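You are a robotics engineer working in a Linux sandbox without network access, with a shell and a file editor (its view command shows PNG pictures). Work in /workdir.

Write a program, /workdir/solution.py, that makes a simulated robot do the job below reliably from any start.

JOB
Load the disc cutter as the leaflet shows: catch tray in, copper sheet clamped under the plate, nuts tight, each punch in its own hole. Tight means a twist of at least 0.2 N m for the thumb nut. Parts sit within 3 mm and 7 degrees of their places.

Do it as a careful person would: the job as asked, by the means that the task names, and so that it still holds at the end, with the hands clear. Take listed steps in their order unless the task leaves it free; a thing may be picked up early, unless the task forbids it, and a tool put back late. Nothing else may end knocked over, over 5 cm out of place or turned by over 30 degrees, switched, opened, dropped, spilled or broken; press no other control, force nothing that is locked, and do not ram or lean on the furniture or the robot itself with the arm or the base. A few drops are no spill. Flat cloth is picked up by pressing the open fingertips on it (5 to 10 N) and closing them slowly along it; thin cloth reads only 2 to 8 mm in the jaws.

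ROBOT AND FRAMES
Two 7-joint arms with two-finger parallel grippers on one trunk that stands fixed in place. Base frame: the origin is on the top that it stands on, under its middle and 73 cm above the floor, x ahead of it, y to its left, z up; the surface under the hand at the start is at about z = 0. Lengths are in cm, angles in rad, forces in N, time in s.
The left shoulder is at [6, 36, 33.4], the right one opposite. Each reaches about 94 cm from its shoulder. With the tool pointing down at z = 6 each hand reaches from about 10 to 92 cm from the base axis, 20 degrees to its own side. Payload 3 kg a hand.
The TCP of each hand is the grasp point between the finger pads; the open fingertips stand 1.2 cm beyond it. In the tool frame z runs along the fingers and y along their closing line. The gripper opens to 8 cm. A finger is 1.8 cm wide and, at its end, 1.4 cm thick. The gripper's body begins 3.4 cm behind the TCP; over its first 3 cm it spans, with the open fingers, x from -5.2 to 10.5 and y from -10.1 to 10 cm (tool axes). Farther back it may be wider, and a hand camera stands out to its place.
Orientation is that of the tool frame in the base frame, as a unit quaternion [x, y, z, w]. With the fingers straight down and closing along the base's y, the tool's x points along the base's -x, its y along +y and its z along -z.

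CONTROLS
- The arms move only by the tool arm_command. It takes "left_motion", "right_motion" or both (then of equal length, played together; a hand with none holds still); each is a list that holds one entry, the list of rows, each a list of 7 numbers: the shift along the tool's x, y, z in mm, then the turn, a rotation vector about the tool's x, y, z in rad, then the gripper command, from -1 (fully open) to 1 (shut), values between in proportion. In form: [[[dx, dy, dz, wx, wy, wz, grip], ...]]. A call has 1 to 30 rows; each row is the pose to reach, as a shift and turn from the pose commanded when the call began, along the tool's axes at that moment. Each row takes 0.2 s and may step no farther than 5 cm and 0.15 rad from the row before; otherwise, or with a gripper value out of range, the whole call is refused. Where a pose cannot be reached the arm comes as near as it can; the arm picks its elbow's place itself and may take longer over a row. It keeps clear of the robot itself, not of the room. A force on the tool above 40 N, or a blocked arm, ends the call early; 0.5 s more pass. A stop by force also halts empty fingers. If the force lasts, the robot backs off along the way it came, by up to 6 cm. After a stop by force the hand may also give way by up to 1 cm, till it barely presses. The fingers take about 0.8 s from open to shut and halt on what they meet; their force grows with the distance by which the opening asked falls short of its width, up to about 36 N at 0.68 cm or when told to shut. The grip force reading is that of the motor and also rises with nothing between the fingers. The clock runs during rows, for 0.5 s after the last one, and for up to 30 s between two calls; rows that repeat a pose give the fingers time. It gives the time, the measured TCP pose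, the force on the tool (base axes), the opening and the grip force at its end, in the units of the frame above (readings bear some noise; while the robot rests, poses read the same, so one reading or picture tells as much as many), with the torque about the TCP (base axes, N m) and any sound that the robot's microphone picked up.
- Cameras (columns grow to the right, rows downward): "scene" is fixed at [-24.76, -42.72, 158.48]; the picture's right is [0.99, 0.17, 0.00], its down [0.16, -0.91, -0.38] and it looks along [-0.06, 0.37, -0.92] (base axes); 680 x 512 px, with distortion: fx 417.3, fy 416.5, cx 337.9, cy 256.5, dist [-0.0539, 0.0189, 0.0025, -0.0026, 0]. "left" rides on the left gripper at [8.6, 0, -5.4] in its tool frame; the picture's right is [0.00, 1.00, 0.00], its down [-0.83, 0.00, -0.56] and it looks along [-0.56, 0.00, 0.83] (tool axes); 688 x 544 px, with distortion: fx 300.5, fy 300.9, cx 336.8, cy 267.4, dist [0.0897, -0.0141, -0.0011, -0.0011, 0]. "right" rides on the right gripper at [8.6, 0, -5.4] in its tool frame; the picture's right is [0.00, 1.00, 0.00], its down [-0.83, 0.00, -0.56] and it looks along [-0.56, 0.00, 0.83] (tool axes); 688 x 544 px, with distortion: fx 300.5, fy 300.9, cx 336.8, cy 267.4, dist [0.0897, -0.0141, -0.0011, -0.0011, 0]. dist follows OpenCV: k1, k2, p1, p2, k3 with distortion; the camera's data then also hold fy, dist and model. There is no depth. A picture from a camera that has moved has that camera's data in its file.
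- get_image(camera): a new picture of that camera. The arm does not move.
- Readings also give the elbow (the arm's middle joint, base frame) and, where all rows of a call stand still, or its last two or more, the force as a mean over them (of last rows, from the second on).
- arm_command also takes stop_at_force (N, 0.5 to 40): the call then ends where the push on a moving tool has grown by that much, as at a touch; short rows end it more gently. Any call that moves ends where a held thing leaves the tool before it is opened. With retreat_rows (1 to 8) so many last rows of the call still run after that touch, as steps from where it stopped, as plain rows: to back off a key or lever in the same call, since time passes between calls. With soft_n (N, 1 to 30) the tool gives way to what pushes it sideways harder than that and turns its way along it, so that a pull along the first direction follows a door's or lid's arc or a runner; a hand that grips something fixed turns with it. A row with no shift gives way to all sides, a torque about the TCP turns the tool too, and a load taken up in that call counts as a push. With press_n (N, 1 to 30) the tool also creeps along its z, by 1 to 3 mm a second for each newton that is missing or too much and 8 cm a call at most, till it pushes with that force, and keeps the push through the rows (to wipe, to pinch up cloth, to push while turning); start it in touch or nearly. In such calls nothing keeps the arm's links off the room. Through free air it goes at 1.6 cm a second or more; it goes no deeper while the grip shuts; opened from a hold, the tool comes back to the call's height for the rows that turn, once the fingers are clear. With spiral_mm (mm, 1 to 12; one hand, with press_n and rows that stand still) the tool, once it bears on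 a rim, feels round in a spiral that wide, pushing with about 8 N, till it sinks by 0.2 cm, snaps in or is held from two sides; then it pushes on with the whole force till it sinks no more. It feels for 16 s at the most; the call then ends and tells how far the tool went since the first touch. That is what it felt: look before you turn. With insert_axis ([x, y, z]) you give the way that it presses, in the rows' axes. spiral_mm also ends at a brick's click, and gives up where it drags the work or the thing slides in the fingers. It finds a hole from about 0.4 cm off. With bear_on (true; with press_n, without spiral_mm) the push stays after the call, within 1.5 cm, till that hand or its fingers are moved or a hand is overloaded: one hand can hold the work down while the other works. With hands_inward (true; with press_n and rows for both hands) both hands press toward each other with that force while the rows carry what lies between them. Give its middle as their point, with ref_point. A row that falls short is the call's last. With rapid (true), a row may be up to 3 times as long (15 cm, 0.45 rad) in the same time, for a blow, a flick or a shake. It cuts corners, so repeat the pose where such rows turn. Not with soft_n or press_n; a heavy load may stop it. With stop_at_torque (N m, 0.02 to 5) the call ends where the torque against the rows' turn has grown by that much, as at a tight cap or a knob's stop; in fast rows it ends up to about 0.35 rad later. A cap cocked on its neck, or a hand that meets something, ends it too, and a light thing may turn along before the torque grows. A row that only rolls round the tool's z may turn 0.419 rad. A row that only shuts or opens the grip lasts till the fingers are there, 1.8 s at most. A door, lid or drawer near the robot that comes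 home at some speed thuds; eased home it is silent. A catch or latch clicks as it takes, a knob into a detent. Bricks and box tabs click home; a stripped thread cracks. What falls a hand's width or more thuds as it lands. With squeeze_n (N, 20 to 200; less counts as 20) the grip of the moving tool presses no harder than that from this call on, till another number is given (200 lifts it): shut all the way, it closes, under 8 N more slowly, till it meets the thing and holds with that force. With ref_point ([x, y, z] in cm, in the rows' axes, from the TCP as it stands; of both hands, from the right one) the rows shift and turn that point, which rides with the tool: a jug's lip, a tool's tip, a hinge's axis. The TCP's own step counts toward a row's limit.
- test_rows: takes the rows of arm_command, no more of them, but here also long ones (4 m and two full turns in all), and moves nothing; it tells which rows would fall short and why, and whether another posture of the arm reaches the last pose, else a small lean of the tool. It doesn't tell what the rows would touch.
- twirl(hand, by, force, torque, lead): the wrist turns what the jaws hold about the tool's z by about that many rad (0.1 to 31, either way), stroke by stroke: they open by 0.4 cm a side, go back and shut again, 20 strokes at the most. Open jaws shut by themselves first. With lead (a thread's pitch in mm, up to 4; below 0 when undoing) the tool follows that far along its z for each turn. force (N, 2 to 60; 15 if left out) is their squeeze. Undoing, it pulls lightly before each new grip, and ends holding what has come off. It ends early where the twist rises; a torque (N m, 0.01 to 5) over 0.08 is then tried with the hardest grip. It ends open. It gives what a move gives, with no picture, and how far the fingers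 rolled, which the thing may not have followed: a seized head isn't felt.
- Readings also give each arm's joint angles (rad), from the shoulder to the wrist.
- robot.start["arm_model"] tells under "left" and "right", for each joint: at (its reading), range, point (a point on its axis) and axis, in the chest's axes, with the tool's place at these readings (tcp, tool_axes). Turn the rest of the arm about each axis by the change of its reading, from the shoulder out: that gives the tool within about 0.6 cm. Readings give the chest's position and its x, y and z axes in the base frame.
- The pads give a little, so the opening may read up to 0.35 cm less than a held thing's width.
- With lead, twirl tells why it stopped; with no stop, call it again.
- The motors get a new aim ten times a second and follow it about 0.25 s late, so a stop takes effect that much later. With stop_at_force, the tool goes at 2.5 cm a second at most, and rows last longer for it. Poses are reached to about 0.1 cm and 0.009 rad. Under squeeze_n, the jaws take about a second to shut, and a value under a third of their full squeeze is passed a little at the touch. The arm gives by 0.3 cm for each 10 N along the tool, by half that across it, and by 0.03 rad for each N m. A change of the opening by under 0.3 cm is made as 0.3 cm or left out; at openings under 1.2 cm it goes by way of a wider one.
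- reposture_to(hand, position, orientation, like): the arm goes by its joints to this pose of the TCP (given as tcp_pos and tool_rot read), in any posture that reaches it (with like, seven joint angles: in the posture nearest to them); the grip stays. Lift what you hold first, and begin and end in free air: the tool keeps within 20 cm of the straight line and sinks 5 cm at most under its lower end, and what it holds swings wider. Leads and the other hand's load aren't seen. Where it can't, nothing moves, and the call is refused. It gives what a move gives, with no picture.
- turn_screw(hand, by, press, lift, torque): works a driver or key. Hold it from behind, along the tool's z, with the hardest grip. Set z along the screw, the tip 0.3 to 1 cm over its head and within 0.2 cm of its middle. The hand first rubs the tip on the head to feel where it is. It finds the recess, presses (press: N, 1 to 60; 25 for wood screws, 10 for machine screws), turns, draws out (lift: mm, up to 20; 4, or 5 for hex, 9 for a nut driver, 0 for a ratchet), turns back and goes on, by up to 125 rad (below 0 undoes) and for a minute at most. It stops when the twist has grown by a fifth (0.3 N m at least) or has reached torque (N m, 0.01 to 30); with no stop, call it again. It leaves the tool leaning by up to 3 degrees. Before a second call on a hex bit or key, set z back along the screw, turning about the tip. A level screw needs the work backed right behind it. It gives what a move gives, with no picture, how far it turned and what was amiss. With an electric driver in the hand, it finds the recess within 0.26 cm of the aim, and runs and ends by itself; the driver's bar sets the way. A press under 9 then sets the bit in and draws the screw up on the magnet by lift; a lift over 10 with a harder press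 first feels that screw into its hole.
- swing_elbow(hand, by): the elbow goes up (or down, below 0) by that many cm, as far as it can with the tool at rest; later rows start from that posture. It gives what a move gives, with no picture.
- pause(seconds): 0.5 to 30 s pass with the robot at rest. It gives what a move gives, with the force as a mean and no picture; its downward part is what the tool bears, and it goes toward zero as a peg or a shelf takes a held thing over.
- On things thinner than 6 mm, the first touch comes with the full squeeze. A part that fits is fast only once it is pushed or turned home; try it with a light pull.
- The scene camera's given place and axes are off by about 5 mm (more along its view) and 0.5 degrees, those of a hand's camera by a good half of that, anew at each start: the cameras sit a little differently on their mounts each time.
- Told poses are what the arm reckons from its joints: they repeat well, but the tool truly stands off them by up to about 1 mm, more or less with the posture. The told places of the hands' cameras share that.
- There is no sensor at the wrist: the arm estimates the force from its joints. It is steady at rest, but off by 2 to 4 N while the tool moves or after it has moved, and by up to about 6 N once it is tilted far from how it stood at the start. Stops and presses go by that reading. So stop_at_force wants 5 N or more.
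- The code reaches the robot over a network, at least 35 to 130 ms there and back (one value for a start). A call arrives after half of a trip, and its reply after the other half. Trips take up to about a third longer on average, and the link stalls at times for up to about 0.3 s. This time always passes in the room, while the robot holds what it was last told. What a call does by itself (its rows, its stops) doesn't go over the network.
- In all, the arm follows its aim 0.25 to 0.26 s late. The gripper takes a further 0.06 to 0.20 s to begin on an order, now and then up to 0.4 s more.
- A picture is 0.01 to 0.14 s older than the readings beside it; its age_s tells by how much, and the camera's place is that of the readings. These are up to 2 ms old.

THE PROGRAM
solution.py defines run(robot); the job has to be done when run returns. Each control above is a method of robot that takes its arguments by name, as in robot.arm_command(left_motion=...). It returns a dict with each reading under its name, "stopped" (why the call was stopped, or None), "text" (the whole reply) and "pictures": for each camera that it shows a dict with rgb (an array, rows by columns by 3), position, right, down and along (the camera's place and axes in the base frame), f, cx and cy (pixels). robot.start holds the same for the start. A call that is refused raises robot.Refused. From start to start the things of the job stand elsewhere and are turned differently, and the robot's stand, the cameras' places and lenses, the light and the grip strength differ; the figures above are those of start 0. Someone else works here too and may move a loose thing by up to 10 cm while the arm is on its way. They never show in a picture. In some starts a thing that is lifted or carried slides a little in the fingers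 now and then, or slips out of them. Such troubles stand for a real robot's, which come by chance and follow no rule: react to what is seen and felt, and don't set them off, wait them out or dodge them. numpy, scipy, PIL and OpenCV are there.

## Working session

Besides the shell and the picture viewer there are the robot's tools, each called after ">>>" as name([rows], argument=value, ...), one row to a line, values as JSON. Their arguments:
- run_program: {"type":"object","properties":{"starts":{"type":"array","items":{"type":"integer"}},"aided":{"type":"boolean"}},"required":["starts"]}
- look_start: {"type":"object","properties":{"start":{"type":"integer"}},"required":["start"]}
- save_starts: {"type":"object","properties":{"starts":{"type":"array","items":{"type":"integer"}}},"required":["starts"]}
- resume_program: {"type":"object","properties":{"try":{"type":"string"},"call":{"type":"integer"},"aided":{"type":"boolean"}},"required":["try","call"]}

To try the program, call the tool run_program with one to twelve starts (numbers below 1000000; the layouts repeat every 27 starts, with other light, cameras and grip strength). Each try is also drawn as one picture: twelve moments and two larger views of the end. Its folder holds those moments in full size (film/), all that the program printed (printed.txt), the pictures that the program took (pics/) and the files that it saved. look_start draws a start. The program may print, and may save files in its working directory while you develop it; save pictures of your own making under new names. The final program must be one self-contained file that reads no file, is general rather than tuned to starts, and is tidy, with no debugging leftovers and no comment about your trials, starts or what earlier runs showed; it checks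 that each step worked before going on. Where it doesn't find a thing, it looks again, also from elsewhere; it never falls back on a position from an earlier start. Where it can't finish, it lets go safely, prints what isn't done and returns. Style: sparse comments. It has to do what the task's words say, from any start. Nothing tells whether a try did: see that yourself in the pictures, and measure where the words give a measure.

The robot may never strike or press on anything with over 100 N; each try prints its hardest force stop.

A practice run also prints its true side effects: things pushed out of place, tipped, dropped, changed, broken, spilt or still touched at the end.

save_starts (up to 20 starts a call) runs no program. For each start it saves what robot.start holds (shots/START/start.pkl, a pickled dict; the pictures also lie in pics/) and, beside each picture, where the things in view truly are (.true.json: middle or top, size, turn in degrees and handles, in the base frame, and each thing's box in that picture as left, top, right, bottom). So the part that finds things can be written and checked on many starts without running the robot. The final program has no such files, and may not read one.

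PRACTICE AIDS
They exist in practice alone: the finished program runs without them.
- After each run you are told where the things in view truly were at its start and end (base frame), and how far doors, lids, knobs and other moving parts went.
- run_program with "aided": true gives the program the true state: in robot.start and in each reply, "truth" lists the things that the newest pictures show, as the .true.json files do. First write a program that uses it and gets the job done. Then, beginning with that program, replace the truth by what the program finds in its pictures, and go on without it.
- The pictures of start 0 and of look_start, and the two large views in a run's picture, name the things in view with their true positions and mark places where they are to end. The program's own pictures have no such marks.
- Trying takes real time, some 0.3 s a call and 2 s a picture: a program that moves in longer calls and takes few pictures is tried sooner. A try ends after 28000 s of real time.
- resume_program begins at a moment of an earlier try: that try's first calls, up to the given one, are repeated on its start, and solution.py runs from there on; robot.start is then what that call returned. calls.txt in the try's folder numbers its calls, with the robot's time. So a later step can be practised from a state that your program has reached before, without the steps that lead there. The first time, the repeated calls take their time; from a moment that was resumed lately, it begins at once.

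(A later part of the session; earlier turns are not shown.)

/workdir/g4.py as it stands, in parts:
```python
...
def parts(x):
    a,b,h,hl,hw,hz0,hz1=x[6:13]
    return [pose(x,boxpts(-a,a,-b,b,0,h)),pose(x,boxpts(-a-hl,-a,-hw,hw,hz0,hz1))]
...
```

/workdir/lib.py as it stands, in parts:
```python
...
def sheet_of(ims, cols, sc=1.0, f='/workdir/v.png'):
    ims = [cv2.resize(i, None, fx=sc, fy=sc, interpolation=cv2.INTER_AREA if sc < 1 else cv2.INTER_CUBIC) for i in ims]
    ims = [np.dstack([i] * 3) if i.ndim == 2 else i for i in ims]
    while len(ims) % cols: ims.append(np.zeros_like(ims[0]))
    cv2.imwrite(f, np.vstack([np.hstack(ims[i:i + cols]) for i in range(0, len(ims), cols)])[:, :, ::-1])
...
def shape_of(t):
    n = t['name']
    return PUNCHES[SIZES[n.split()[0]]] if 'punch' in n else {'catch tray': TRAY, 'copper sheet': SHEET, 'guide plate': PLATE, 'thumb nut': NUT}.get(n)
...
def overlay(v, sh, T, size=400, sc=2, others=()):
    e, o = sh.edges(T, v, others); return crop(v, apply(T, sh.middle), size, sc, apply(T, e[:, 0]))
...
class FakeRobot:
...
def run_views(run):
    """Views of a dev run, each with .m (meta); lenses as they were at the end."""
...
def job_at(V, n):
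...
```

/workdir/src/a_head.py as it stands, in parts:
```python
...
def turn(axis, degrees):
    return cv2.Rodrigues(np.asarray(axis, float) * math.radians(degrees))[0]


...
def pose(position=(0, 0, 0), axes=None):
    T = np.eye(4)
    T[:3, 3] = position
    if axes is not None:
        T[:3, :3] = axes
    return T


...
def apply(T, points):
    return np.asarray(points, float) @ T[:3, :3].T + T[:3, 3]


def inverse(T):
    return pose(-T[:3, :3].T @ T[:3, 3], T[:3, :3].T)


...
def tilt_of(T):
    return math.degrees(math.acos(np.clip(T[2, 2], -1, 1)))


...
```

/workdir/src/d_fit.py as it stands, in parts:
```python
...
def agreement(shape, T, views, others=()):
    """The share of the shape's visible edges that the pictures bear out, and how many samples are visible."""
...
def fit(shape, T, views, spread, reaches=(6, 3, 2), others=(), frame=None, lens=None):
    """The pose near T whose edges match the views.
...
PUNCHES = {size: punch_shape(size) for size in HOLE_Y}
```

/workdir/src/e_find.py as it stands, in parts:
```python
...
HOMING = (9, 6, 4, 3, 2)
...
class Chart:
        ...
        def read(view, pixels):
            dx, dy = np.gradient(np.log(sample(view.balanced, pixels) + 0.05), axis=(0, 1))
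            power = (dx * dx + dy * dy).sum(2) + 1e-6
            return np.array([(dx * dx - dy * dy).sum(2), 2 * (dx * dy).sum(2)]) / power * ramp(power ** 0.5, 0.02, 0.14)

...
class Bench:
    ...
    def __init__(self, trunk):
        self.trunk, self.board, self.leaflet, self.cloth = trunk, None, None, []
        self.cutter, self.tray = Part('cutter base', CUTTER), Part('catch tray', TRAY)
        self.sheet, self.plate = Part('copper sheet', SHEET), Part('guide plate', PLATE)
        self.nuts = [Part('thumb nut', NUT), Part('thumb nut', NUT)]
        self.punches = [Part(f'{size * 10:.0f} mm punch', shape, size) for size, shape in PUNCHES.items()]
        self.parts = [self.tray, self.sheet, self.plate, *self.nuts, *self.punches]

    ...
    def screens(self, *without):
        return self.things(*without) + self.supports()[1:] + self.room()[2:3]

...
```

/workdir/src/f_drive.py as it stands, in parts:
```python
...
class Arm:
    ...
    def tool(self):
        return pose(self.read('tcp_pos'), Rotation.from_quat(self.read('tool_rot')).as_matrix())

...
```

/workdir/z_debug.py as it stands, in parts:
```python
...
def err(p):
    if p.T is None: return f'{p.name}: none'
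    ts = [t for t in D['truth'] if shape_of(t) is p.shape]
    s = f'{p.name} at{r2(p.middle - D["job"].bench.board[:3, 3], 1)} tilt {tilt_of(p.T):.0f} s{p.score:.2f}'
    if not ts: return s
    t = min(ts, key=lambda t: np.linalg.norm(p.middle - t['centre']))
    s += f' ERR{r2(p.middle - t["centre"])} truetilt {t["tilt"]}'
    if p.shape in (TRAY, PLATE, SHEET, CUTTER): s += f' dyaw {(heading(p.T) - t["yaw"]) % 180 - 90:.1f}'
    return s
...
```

View /workdir/v.png

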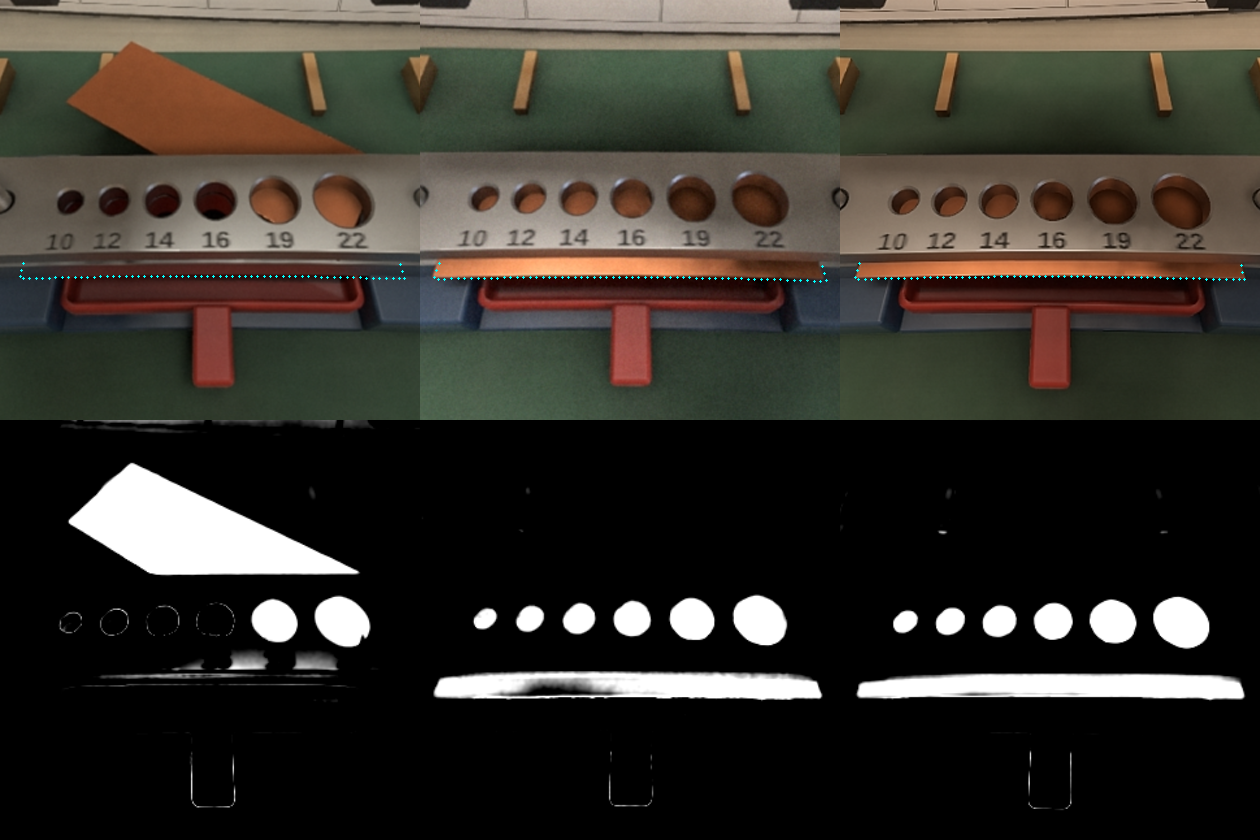

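```bash
cd /workdir && cat > t.py <<'EOF'
exec(open('lib.py').read())
V=run_views('024_start7'); ims=[]; print([ (n,m['tag']) for n,m in V.meta.items() if 330<n<470 and m['tag']!='view_from'])
for n in (335,338,343,346,355,365):
    v=V[n]; m=V.meta[n]; sh=PUNCHES[1.4]
    g=V.meta[343]['grip']; T=v.tool@inverse(m['grip']) if m['grip'] is not None else m['state']['parts'][7][0]
    if n in (343,346): T=v.tool@inverse(g)
    ims.append(overlay(v,sh,T,420,2.2))
sheet_of(ims,3)
EOF
python3 t.py; grep -A22 "^\[431.*MOVE" runs/024_start7/log.txt | cut -c1-190 | sed 's/ mm punch//; s/truetilt/tt/g' | head -16
```

```text
[(335, 'reach_for'), (338, 'reach_for'), (343, 'sight'), (346, 'sight'), (355, 'sight'), (365, 'sight'), (368, 'sight'), (371, 'sight'), (378, 'sight'), (437, 'reach_for'), (440, 'reach_for'), (445, 'sight'), (448, 'sight'), (457, 'sight'), (462, 'sight'), (465, 'sight')]
[431 1070s cpu54] MOVE 14 right final cost 3.2+0.3+1.0 pick yaw 2 lean -0 RELAY place yaw 90 lean -0 grip [-0.72, 0.0, 1.45]
[437 1081s cpu54]   track 14 at[-9.4, -6.0, 1.6] tilt 90 s0.78 ERR[-0.01, 0.02, -0.12] tt 90
[440 1086s cpu54]   track 14 at[-9.5, -6.0, 1.7] tilt 90 s0.51 ERR[-0.07, 0.03, 0.01] tt 90
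[445 1093s cpu54]   sight 14 at[-9.4, -6.0, 8.7] tilt 90 s0.51 ERR[-0.13, 0.06, -0.02] tt 90 change [-0.0, -0.0, -0.0] -0.0 w 1.28 | cutter 
[448 1099s cpu54]   sight 14 at[2.5, -12.3, 28.9] tilt 45 s0.51 ERR[-0.09, -0.03, -0.07] tt 45 change [0.0, 0.0, -0.0] -0.0 w 1.28 | cutter 
[457 1118s cpu54]   sight 14 at[2.4, -12.3, 28.9] tilt 46 s0.51 ERR[-0.07, -0.06, -0.07] tt 45 change [0.03, 0.05, 0.01] 0.6 w 1.4 | cutter 
[462 1125s cpu55]   sight 14 at[-0.3, 2.0, 14.9] tilt 1 s0.51 ERR[-0.07, 0.02, -0.02] tt 0 change [-0.05, 0.04, -0.01] -0.6 w 1.4 | cutter [-0.11, -0.06, -0.05] tt 0 dya
[465 1129s cpu55]   sight 14 at[-0.0, 2.1, 9.7] tilt 0 s0.51 ERR[-0.04, 0.09, -0.04] tt 1 change [-0.0, -0.01, -0.01] 0.4 w 1.4 | cutter [-0.07, -0.06, -0.06] tt 0 dyaw 
[467 1134s cpu55]   stop arm_command {'stop_at_force': 7} | row 17 (left hand): touch | tcp [0.01, 2.0, 9.61] F [-0.8, 2.3, 1.0] w 1.4 []
[468 1136s cpu55]   stop arm_command {'stop_at_force': 7} | row 2 (left hand): touch | tcp [0.01, 2.0, 9.61] F [-0.8, 2.6, 1.1] w 1.4 []
[468 1136s cpu55]   lower True short [-0.01, 0.04, 0.05] F [-0.8, 2.6, 1.1]
[474 1145s cpu55]   seat True 14 at[-0.1, 2.0, 7.9] tilt 1 s0.74 ERR[-0.11, 0.02, -0.01] tt 0 rel [-0.01, 2.08, 5.16]
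[474 1145s cpu55]   seat True 10 at[-0.1, 5.8, 7.9] tilt 0 s0.68 ERR[-0.1, -0.06, -0.03] tt 0 rel [0.03, 5.92, 5.12]
[474 1145s cpu55]   seat True 12 at[-0.1, 4.0, 7.9] tilt 1 s0.69 ERR[-0.1, 0.03, 0.01] tt 0 rel [-0.0, 4.1, 5.17]
[474 1145s cpu55]   -> DONE 14 at[-0.1, 2.0, 7.9] tilt 1 s0.74 ERR[-0.11, 0.02, -0.01] tt 0
[474 1145s cpu56] MOVE 16 right final cost 1.0+1.8+0.8 pick yaw 165 lean -15  place yaw 90 lean -15 grip [0.0, 0.0, 4.3]
```

View /workdir/v.png

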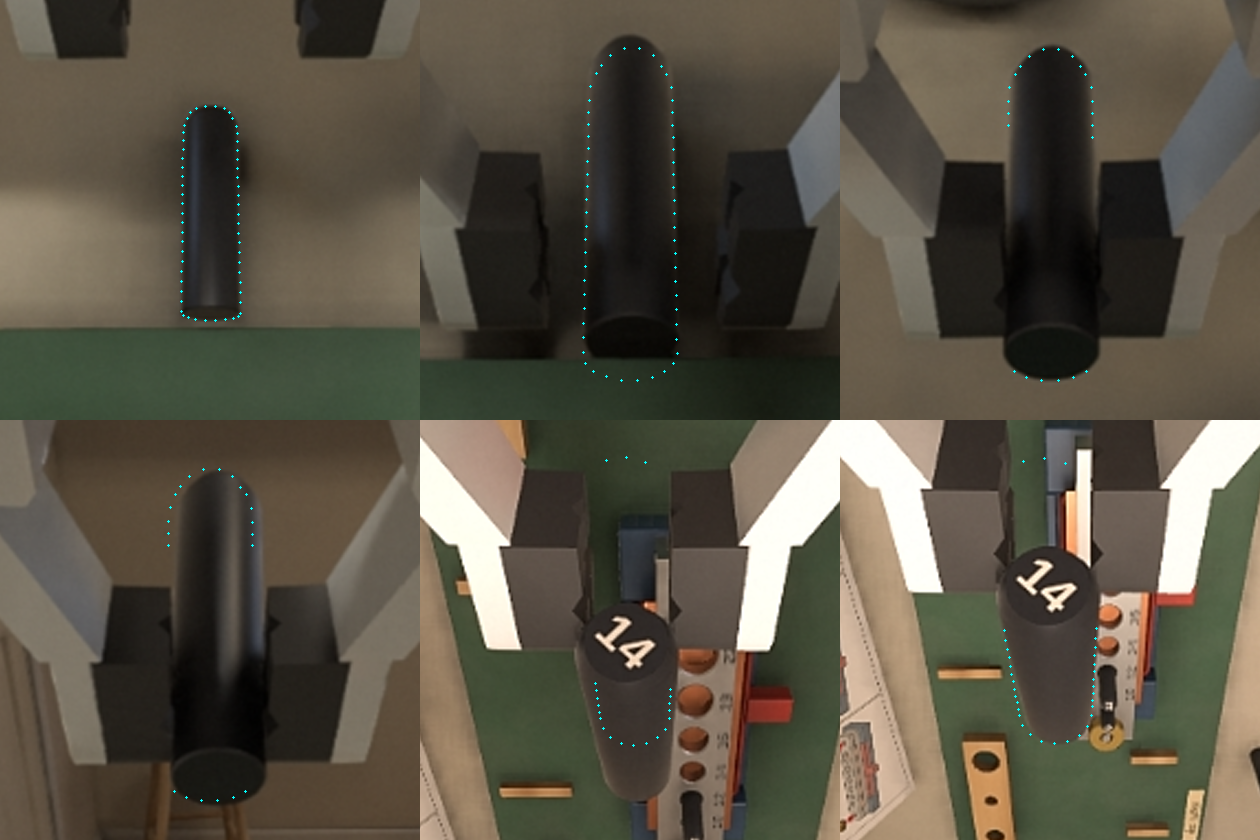

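```bash
cd /workdir && sed -n 355,364p runs/024_start7/calls.txt | cut -c1-260; python3 - <<'EOF'
exec(open('lib.py').read())
print(np.round(FakeRobot().start['arm_model']['right']['range'],2).tolist())
for r in ('024_start7','024_start13','024_start1'):
    V=run_views(r)
    for n,m in V.meta.items():
        if m['tag']!='sight' or m['held'] is None: continue
        j=job_at(V,n); b=j.bench; part=b.parts[m['held']]; v=V[n]; T0=v.tool@inverse(m['grip']); part.T=T0; others=b.screens(part)
        ts=[t for t in m['truth'] if shape_of(t) is part.shape]
        if not ts: continue
        mid=lambda T: apply(T,part.shape.middle)
        t=min(ts,key=lambda t: np.linalg.norm(mid(T0)-t['centre']))
        fits=[fit(part.shape,T0,[v],(0.06,0.03,0.04,0.3,1.5,0.3),(4,3,2),others,v.tool)]
        for shift,tilt in ((0*X,0),(0.7*X,0),(-0.7*X,0),(0.7*Z,0),(0*X,15),(0*X,-15)):
            fits.append(fit(part.shape,v.tool@pose(shift,turn(Y,tilt))@inverse(m['grip']),[v],(0.8,0.04,0.8,0.5,15,0.5),HOMING,others,v.tool))
        share,count=np.array([agreement(part.shape,T,[v],others) for T in fits]).T
        sc=share*np.minimum(count/max(0.8*count[0],20),1); k=1+sc[1:].argmax()
        e=lambda T:(v.tool[:3,:3].T@(mid(T)-t['centre'])).round(2).tolist()
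        if sc[k]>sc[0]+0.03 or np.linalg.norm(e(fits[0]))>0.3 or sc[0]<0.5: print(r[4:],n,part.name[:8],f'prior {sc[0]:.2f} n{count[0]:.0f} e{e(fits[0])} | alt {sc[k]:.2f} n{count[k]:.0f} e{e(fits[k])} tilt {tilt_of(fits[0]):.0f}/{tilt_of(fits[k]):.0f}/{t["tilt"]} w{v.width}')
EOF
```

```text
355 955.0 s get_image
356 957.6 s reposture_to
357 959.0 s reposture_to
358 960.9 s arm_command
359 961.8 s arm_command
360 961.8 s get_image
361 966.9 s reposture_to
362 967.6 s arm_command
363 967.7 s get_image
364 971.0 s arm_command
[[-2.86, 2.86], [-1.73, 1.73], [-2.86, 2.86], [0.1, 3.04], [-2.86, 2.86], [-0.58, 3.12], [-3.65, 2.08]]
start7 190 thumb nu prior 0.82 n36 e[-0.16, 0.05, 0.01] | alt 0.87 n37 e[-0.21, 0.06, 0.05] tilt 0/1/1 w2.48
start7 194 thumb nu prior 0.86 n37 e[-0.09, 0.06, 0.01] | alt 0.89 n38 e[-0.15, 0.07, 0.05] tilt 0/1/1 w2.48
start7 285 10 mm pu prior 0.89 n28 e[0.02, -0.03, -0.02] | alt 0.96 n29 e[-0.3, -0.04, 0.19] tilt 0/4/0 w1.0
start7 288 10 mm pu prior 0.69 n27 e[0.01, -0.05, 0.03] | alt 0.75 n30 e[-0.22, -0.07, 0.15] tilt 0/2/0 w1.0
start7 317 12 mm pu prior 0.84 n29 e[0.04, 0.11, -0.0] | alt 0.88 n29 e[-0.23, 0.12, 0.18] tilt 1/2/0 w1.16
start7 343 14 mm pu prior 0.68 n23 e[-0.22, -0.03, -0.03] | alt 0.80 n26 e[-0.9, -0.04, 0.49] tilt 90/82/90 w1.32
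start7 346 14 mm pu prior 0.33 n26 e[-0.79, -0.05, 0.52] | alt 0.51 n24 e[-1.03, -0.06, 1.08] tilt 46/61/53 w1.32
start7 355 14 mm pu prior 0.05 n21 e[-0.95, -0.04, -1.16] | alt 0.51 n34 e[0.32, -0.06, -1.14] tilt 61/62/53 w1.16
start7 365 14 mm pu prior 0.53 n34 e[0.34, -0.06, -1.13] | alt 0.68 n45 e[-0.15, -0.07, 0.05] tilt 62/54/53 w1.16
start7 378 14 mm pu prior 0.03 n42 e[0.21, 0.17, -8.53] | alt 0.06 n41 e[0.82, 0.17, -8.65] tilt 0/14/90 w0.0
start7 445 14 mm pu prior 0.51 n19 e[0.11, 0.05, 0.01] | alt 0.54 n22 e[-0.09, 0.07, -0.23] tilt 90/75/90 w1.28
start7 448 14 mm pu prior 0.54 n17 e[0.01, 0.11, -0.02] | alt 0.60 n17 e[-0.01, 0.11, -0.01] tilt 44/44/45 w1.28
start7 462 14 mm pu prior 0.75 n34 e[-0.02, 0.07, 0.02] | alt 0.84 n34 e[-0.26, 0.07, 0.17] tilt 1/4/0 w1.4
start7 516 19 mm pu prior 0.90 n39 e[-0.02, 0.03, 0.01] | alt 0.96 n39 e[-0.22, 0.05, 0.13] tilt 0/3/0 w1.92
start13 103 copper s prior 0.85 n91 e[0.06, -0.08, -0.01] | alt 0.91 n92 e[-0.04, -0.08, 0.0] tilt 0/0/0 w5.34
start13 159 thumb nu prior 0.79 n37 e[0.09, -0.02, -0.04] | alt 0.89 n37 e[0.03, -0.03, -0.0] tilt 0/1/0 w2.49
start13 187 thumb nu prior 0.76 n39 e[0.12, -0.08, -0.0] | alt 0.83 n38 e[0.03, -0.09, 0.05] tilt 0/0/1 w2.51
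start13 190 thumb nu prior 0.68 n37 e[-0.02, 0.0, -0.06] | alt 0.82 n38 e[-0.15, 0.02, 0.02] tilt 0/0/0 w2.51
start13 248 10 mm pu prior 0.85 n27 e[-0.14, 0.04, -0.01] | alt 0.96 n27 e[-0.4, 0.05, 0.16] tilt 0/3/0 w0.99
start13 251 10 mm pu prior 0.92 n28 e[-0.31, 0.05, 0.22] | alt 0.98 n29 e[-0.64, 0.05, 0.45] tilt 0/4/3 w0.99
start13 254 10 mm pu prior 0.89 n28 e[-0.3, 0.05, 0.15] | alt 0.93 n28 e[-0.4, 0.05, 0.22] tilt 0/1/3 w0.99
start13 275 12 mm pu prior 0.74 n29 e[-0.1, -0.01, 0.04] | alt 0.79 n30 e[-0.28, -0.0, 0.26] tilt 1/1/0 w1.2
start13 278 12 mm pu prior 0.81 n30 e[-0.15, 0.05, 0.01] | alt 0.87 n30 e[-0.51, 0.05, 0.26] tilt 0/5/0 w1.2
start13 281 12 mm pu prior 0.90 n30 e[-0.07, 0.06, 0.04] | alt 0.94 n31 e[-0.31, 0.06, 0.2] tilt 0/4/0 w1.2
start13 359 14 mm pu prior 0.84 n32 e[-0.04, 0.02, 0.07] | alt 0.87 n32 e[-0.08, 0.02, 0.09] tilt 0/1/0 w1.39
start13 365 14 mm pu prior 0.88 n31 e[-0.1, 0.04, -0.01] | alt 0.94 n31 e[-0.32, 0.04, 0.13] tilt 0/4/0 w1.39
start13 450 16 mm pu prior 0.56 n28 e[0.48, 0.13, -1.57] | alt 0.97 n41 e[0.09, 0.14, 0.02] tilt 1/0/0 w1.48
start13 453 16 mm pu prior 0.83 n42 e[-0.04, 0.01, -0.09] | alt 0.88 n43 e[-0.19, 0.02, 0.04] tilt 0/0/0 w1.48
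start13 456 16 mm pu prior 0.83 n45 e[-0.05, 0.09, -0.14] | alt 0.88 n43 e[-0.2, 0.09, -0.01] tilt 0/1/1 w1.48
start13 483 19 mm pu prior 0.70 n41 e[-0.21, 0.1, 0.21] | alt 0.73 n40 e[-0.23, 0.1, 0.1] tilt 0/3/0 w1.9
start13 486 19 mm pu prior 0.75 n42 e[-0.17, 0.09, 0.19] | alt 0.88 n40 e[-0.08, 0.09, 0.01] tilt 0/0/0 w1.9
start13 512 22 mm pu prior 0.69 n42 e[0.08, -0.04, 0.02] | alt 0.78 n45 e[-0.11, -0.05, 0.25] tilt 0/2/0 w2.19
start13 517 22 mm pu prior 0.28 n43 e[-0.07, -0.03, -0.02] | alt 0.42 n43 e[-0.16, -0.01, -0.03] tilt 1/3/0 w2.19
start13 520 22 mm pu prior 0.58 n43 e[-0.24, 0.01, -0.0] | alt 0.63 n44 e[-0.15, 0.02, -0.01] tilt 0/5/3 w2.19
start1 262 thumb nu prior 0.82 n36 e[-0.07, 0.05, -0.07] | alt 0.87 n37 e[-0.15, 0.06, -0.02] tilt 0/1/0 w2.51
start1 267 thumb nu prior 0.87 n36 e[0.04, 0.06, -0.09] | alt 0.92 n38 e[-0.01, 0.05, -0.05] tilt 0/1/0 w2.51
start1 298 thumb nu prior 0.65 n36 e[0.04, 0.01, -0.08] | alt 0.87 n37 e[-0.1, 0.05, 0.01] tilt 0/0/0 w2.48
start1 457 12 mm pu prior 0.87 n30 e[-0.04, 0.0, -0.1] | alt 0.93 n30 e[-0.36, 0.0, 0.1] tilt 1/4/0 w1.2
start1 466 12 mm pu prior 0.92 n30 e[-0.08, -0.08, -0.06] | alt 0.96 n30 e[-0.32, -0.07, 0.09] tilt 0/3/0 w1.2
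start1 475 12 mm pu prior 0.88 n30 e[-0.11, -0.07, -0.07] | alt 0.95 n31 e[-0.39, -0.07, 0.11] tilt 1/4/0 w1.2
start1 484 12 mm pu prior 0.90 n30 e[-0.07, -0.06, -0.09] | alt 0.95 n30 e[-0.32, -0.06, 0.07] tilt 0/3/0 w1.2
start1 593 12 mm pu prior 0.89 n29 e[-0.06, -0.02, -0.09] | alt 0.93 n29 e[-0.26, -0.02, 0.04] tilt 0/3/0 w1.2
start1 596 12 mm pu prior 0.74 n29 e[-0.11, -0.03, -0.07] | alt 0.77 n29 e[-0.34, -0.03, 0.07] tilt 0/3/0 w1.2
start1 603 12 mm pu prior 0.89 n30 e[-0.07, -0.09, -0.1] | alt 0.93 n30 e[-0.35, -0.09, 0.08] tilt 0/4/0 w1.2
start1 612 12 mm pu prior 0.92 n29 e[-0.07, -0.05, -0.12] | alt 0.95 n28 e[-0.39, -0.05, 0.07] tilt 0/4/0 w1.2
start1 730 12 mm pu prior 0.90 n30 e[-0.13, -0.01, -0.1] | alt 0.94 n30 e[-0.32, -0.0, 0.02] tilt 0/2/0 w1.2
start1 739 12 mm pu prior 0.89 n30 e[-0.15, -0.05, -0.09] | alt 0.94 n30 e[-0.39, -0.05, 0.06] tilt 0/3/0 w1.2
start1 742 12 mm pu prior 0.79 n30 e[-0.08, -0.08, -0.08] | alt 0.83 n30 e[-0.27, -0.07, 0.04] tilt 1/3/0 w1.2
start1 748 12 mm pu prior 0.88 n30 e[-0.09, -0.06, -0.11] | alt 0.93 n30 e[-0.32, -0.06, 0.04] tilt 0/3/0 w1.2
start1 751 12 mm pu prior 0.80 n30 e[-0.14, -0.07, -0.02] | alt 0.88 n30 e[-0.61, -0.06, 0.28] tilt 0/6/0 w1.2
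start1 754 12 mm pu prior 0.82 n30 e[-0.11, -0.02, -0.08] | alt 0.87 n30 e[-0.25, -0.01, 0.14] tilt 0/1/0 w1.2
start1 837 14 mm pu prior 0.92 n32 e[-0.12, -0.05, -0.08] | alt 0.98 n32 e[-0.42, -0.05, 0.1] tilt 0/4/0 w1.4
start1 840 14 mm pu prior 0.85 n32 e[-0.14, -0.04, -0.11] | alt 0.91 n32 e[-0.45, -0.05, 0.08] tilt 0/4/0 w1.4
start1 843 14 mm pu prior 0.81 n32 e[-0.05, -0.04, -0.06] | alt 0.87 n32 e[-0.26, -0.04, 0.07] tilt 1/4/1 w1.4
start1 970 16 mm pu prior 0.37 n33 e[0.01, -0.06, -0.13] | alt 0.67 n33 e[0.32, -0.1, -0.36] tilt 46/42/47 w1.59
start1 975 16 mm pu prior 0.14 n34 e[0.3, -0.03, -0.3] | alt 0.89 n35 e[-0.37, 0.09, 0.18] tilt 0/8/4 w1.59
start1 979 16 mm pu prior 0.86 n35 e[-0.36, 0.06, 0.11] | alt 0.91 n35 e[-0.44, 0.06, 0.14] tilt 0/1/4 w1.59
start1 982 16 mm pu prior 0.83 n36 e[-0.38, 0.04, 0.12] | alt 0.85 n36 e[-0.29, 0.05, 0.06] tilt 0/1/4 w1.59
start1 1032 22 mm pu prior 0.54 n31 e[-0.06, -0.05, 0.01] | alt 0.64 n29 e[-0.05, -0.06, -0.02] tilt 89/89/90 w2.14
start1 1036 22 mm pu prior 0.60 n31 e[-0.17, -0.02, -0.06] | alt 0.67 n32 e[-0.04, -0.02, -0.14] tilt 45/46/46 w2.14
start1 1045 22 mm pu prior 0.51 n40 e[0.08, -0.12, -0.11] | alt 0.72 n41 e[0.22, -0.15, -0.2] tilt 45/43/46 w2.16
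start1 1050 22 mm pu prior 0.18 n41 e[0.22, -0.06, -0.27] | alt 0.75 n42 e[-0.32, 0.04, 0.07] tilt 3/5/1 w2.16
start1 1054 22 mm pu prior 0.25 n43 e[-0.36, -0.04, 0.14] | alt 0.40 n43 e[-0.28, -0.09, 0.11] tilt 0/2/5 w2.16
start1 1057 22 mm pu prior 0.65 n42 e[-0.25, -0.09, 0.09] | alt 0.69 n41 e[-0.24, -0.1, 0.07] tilt 0/0/3 w2.16
start1 1080 12 mm pu prior 0.70 n30 e[-0.15, 0.02, -0.01] | alt 0.87 n29 e[-0.63, 0.03, 0.28] tilt 0/7/0 w1.2
start1 1085 12 mm pu prior 0.90 n30 e[-0.57, -0.07, 0.26] | alt 0.96 n30 e[-0.33, -0.08, 0.13] tilt 1/3/7 w1.2
start1 1088 12 mm pu prior 0.72 n25 e[-0.57, -0.02, 0.27] | alt 0.75 n26 e[-0.3, -0.02, 0.1] tilt 0/4/7 w1.2
```

```bash
cd /workdir && cat > t.py <<'EOF'
exec(open('lib.py').read())
ims=[]
for r,n in (('024_start13',248),('024_start1',751),('024_start1',1080),('024_start1',970),('024_start1',1045),('024_start13',517)):
    V=run_views(r); v=V[n]; m=V.meta[n]; j=job_at(V,n); b=j.bench; part=b.parts[m['held']]; T0=v.tool@inverse(m['grip']); part.T=T0; others=b.screens(part)
    T=fit(part.shape,T0,[v],(0.06,0.03,0.04,0.3,1.5,0.3),(4,3,2),others,v.tool)
    ims.append(overlay(v,part.shape,T,420,3.3,others))
sheet_of(ims,3)
EOF
python3 t.py
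```

```text
(no output)
```

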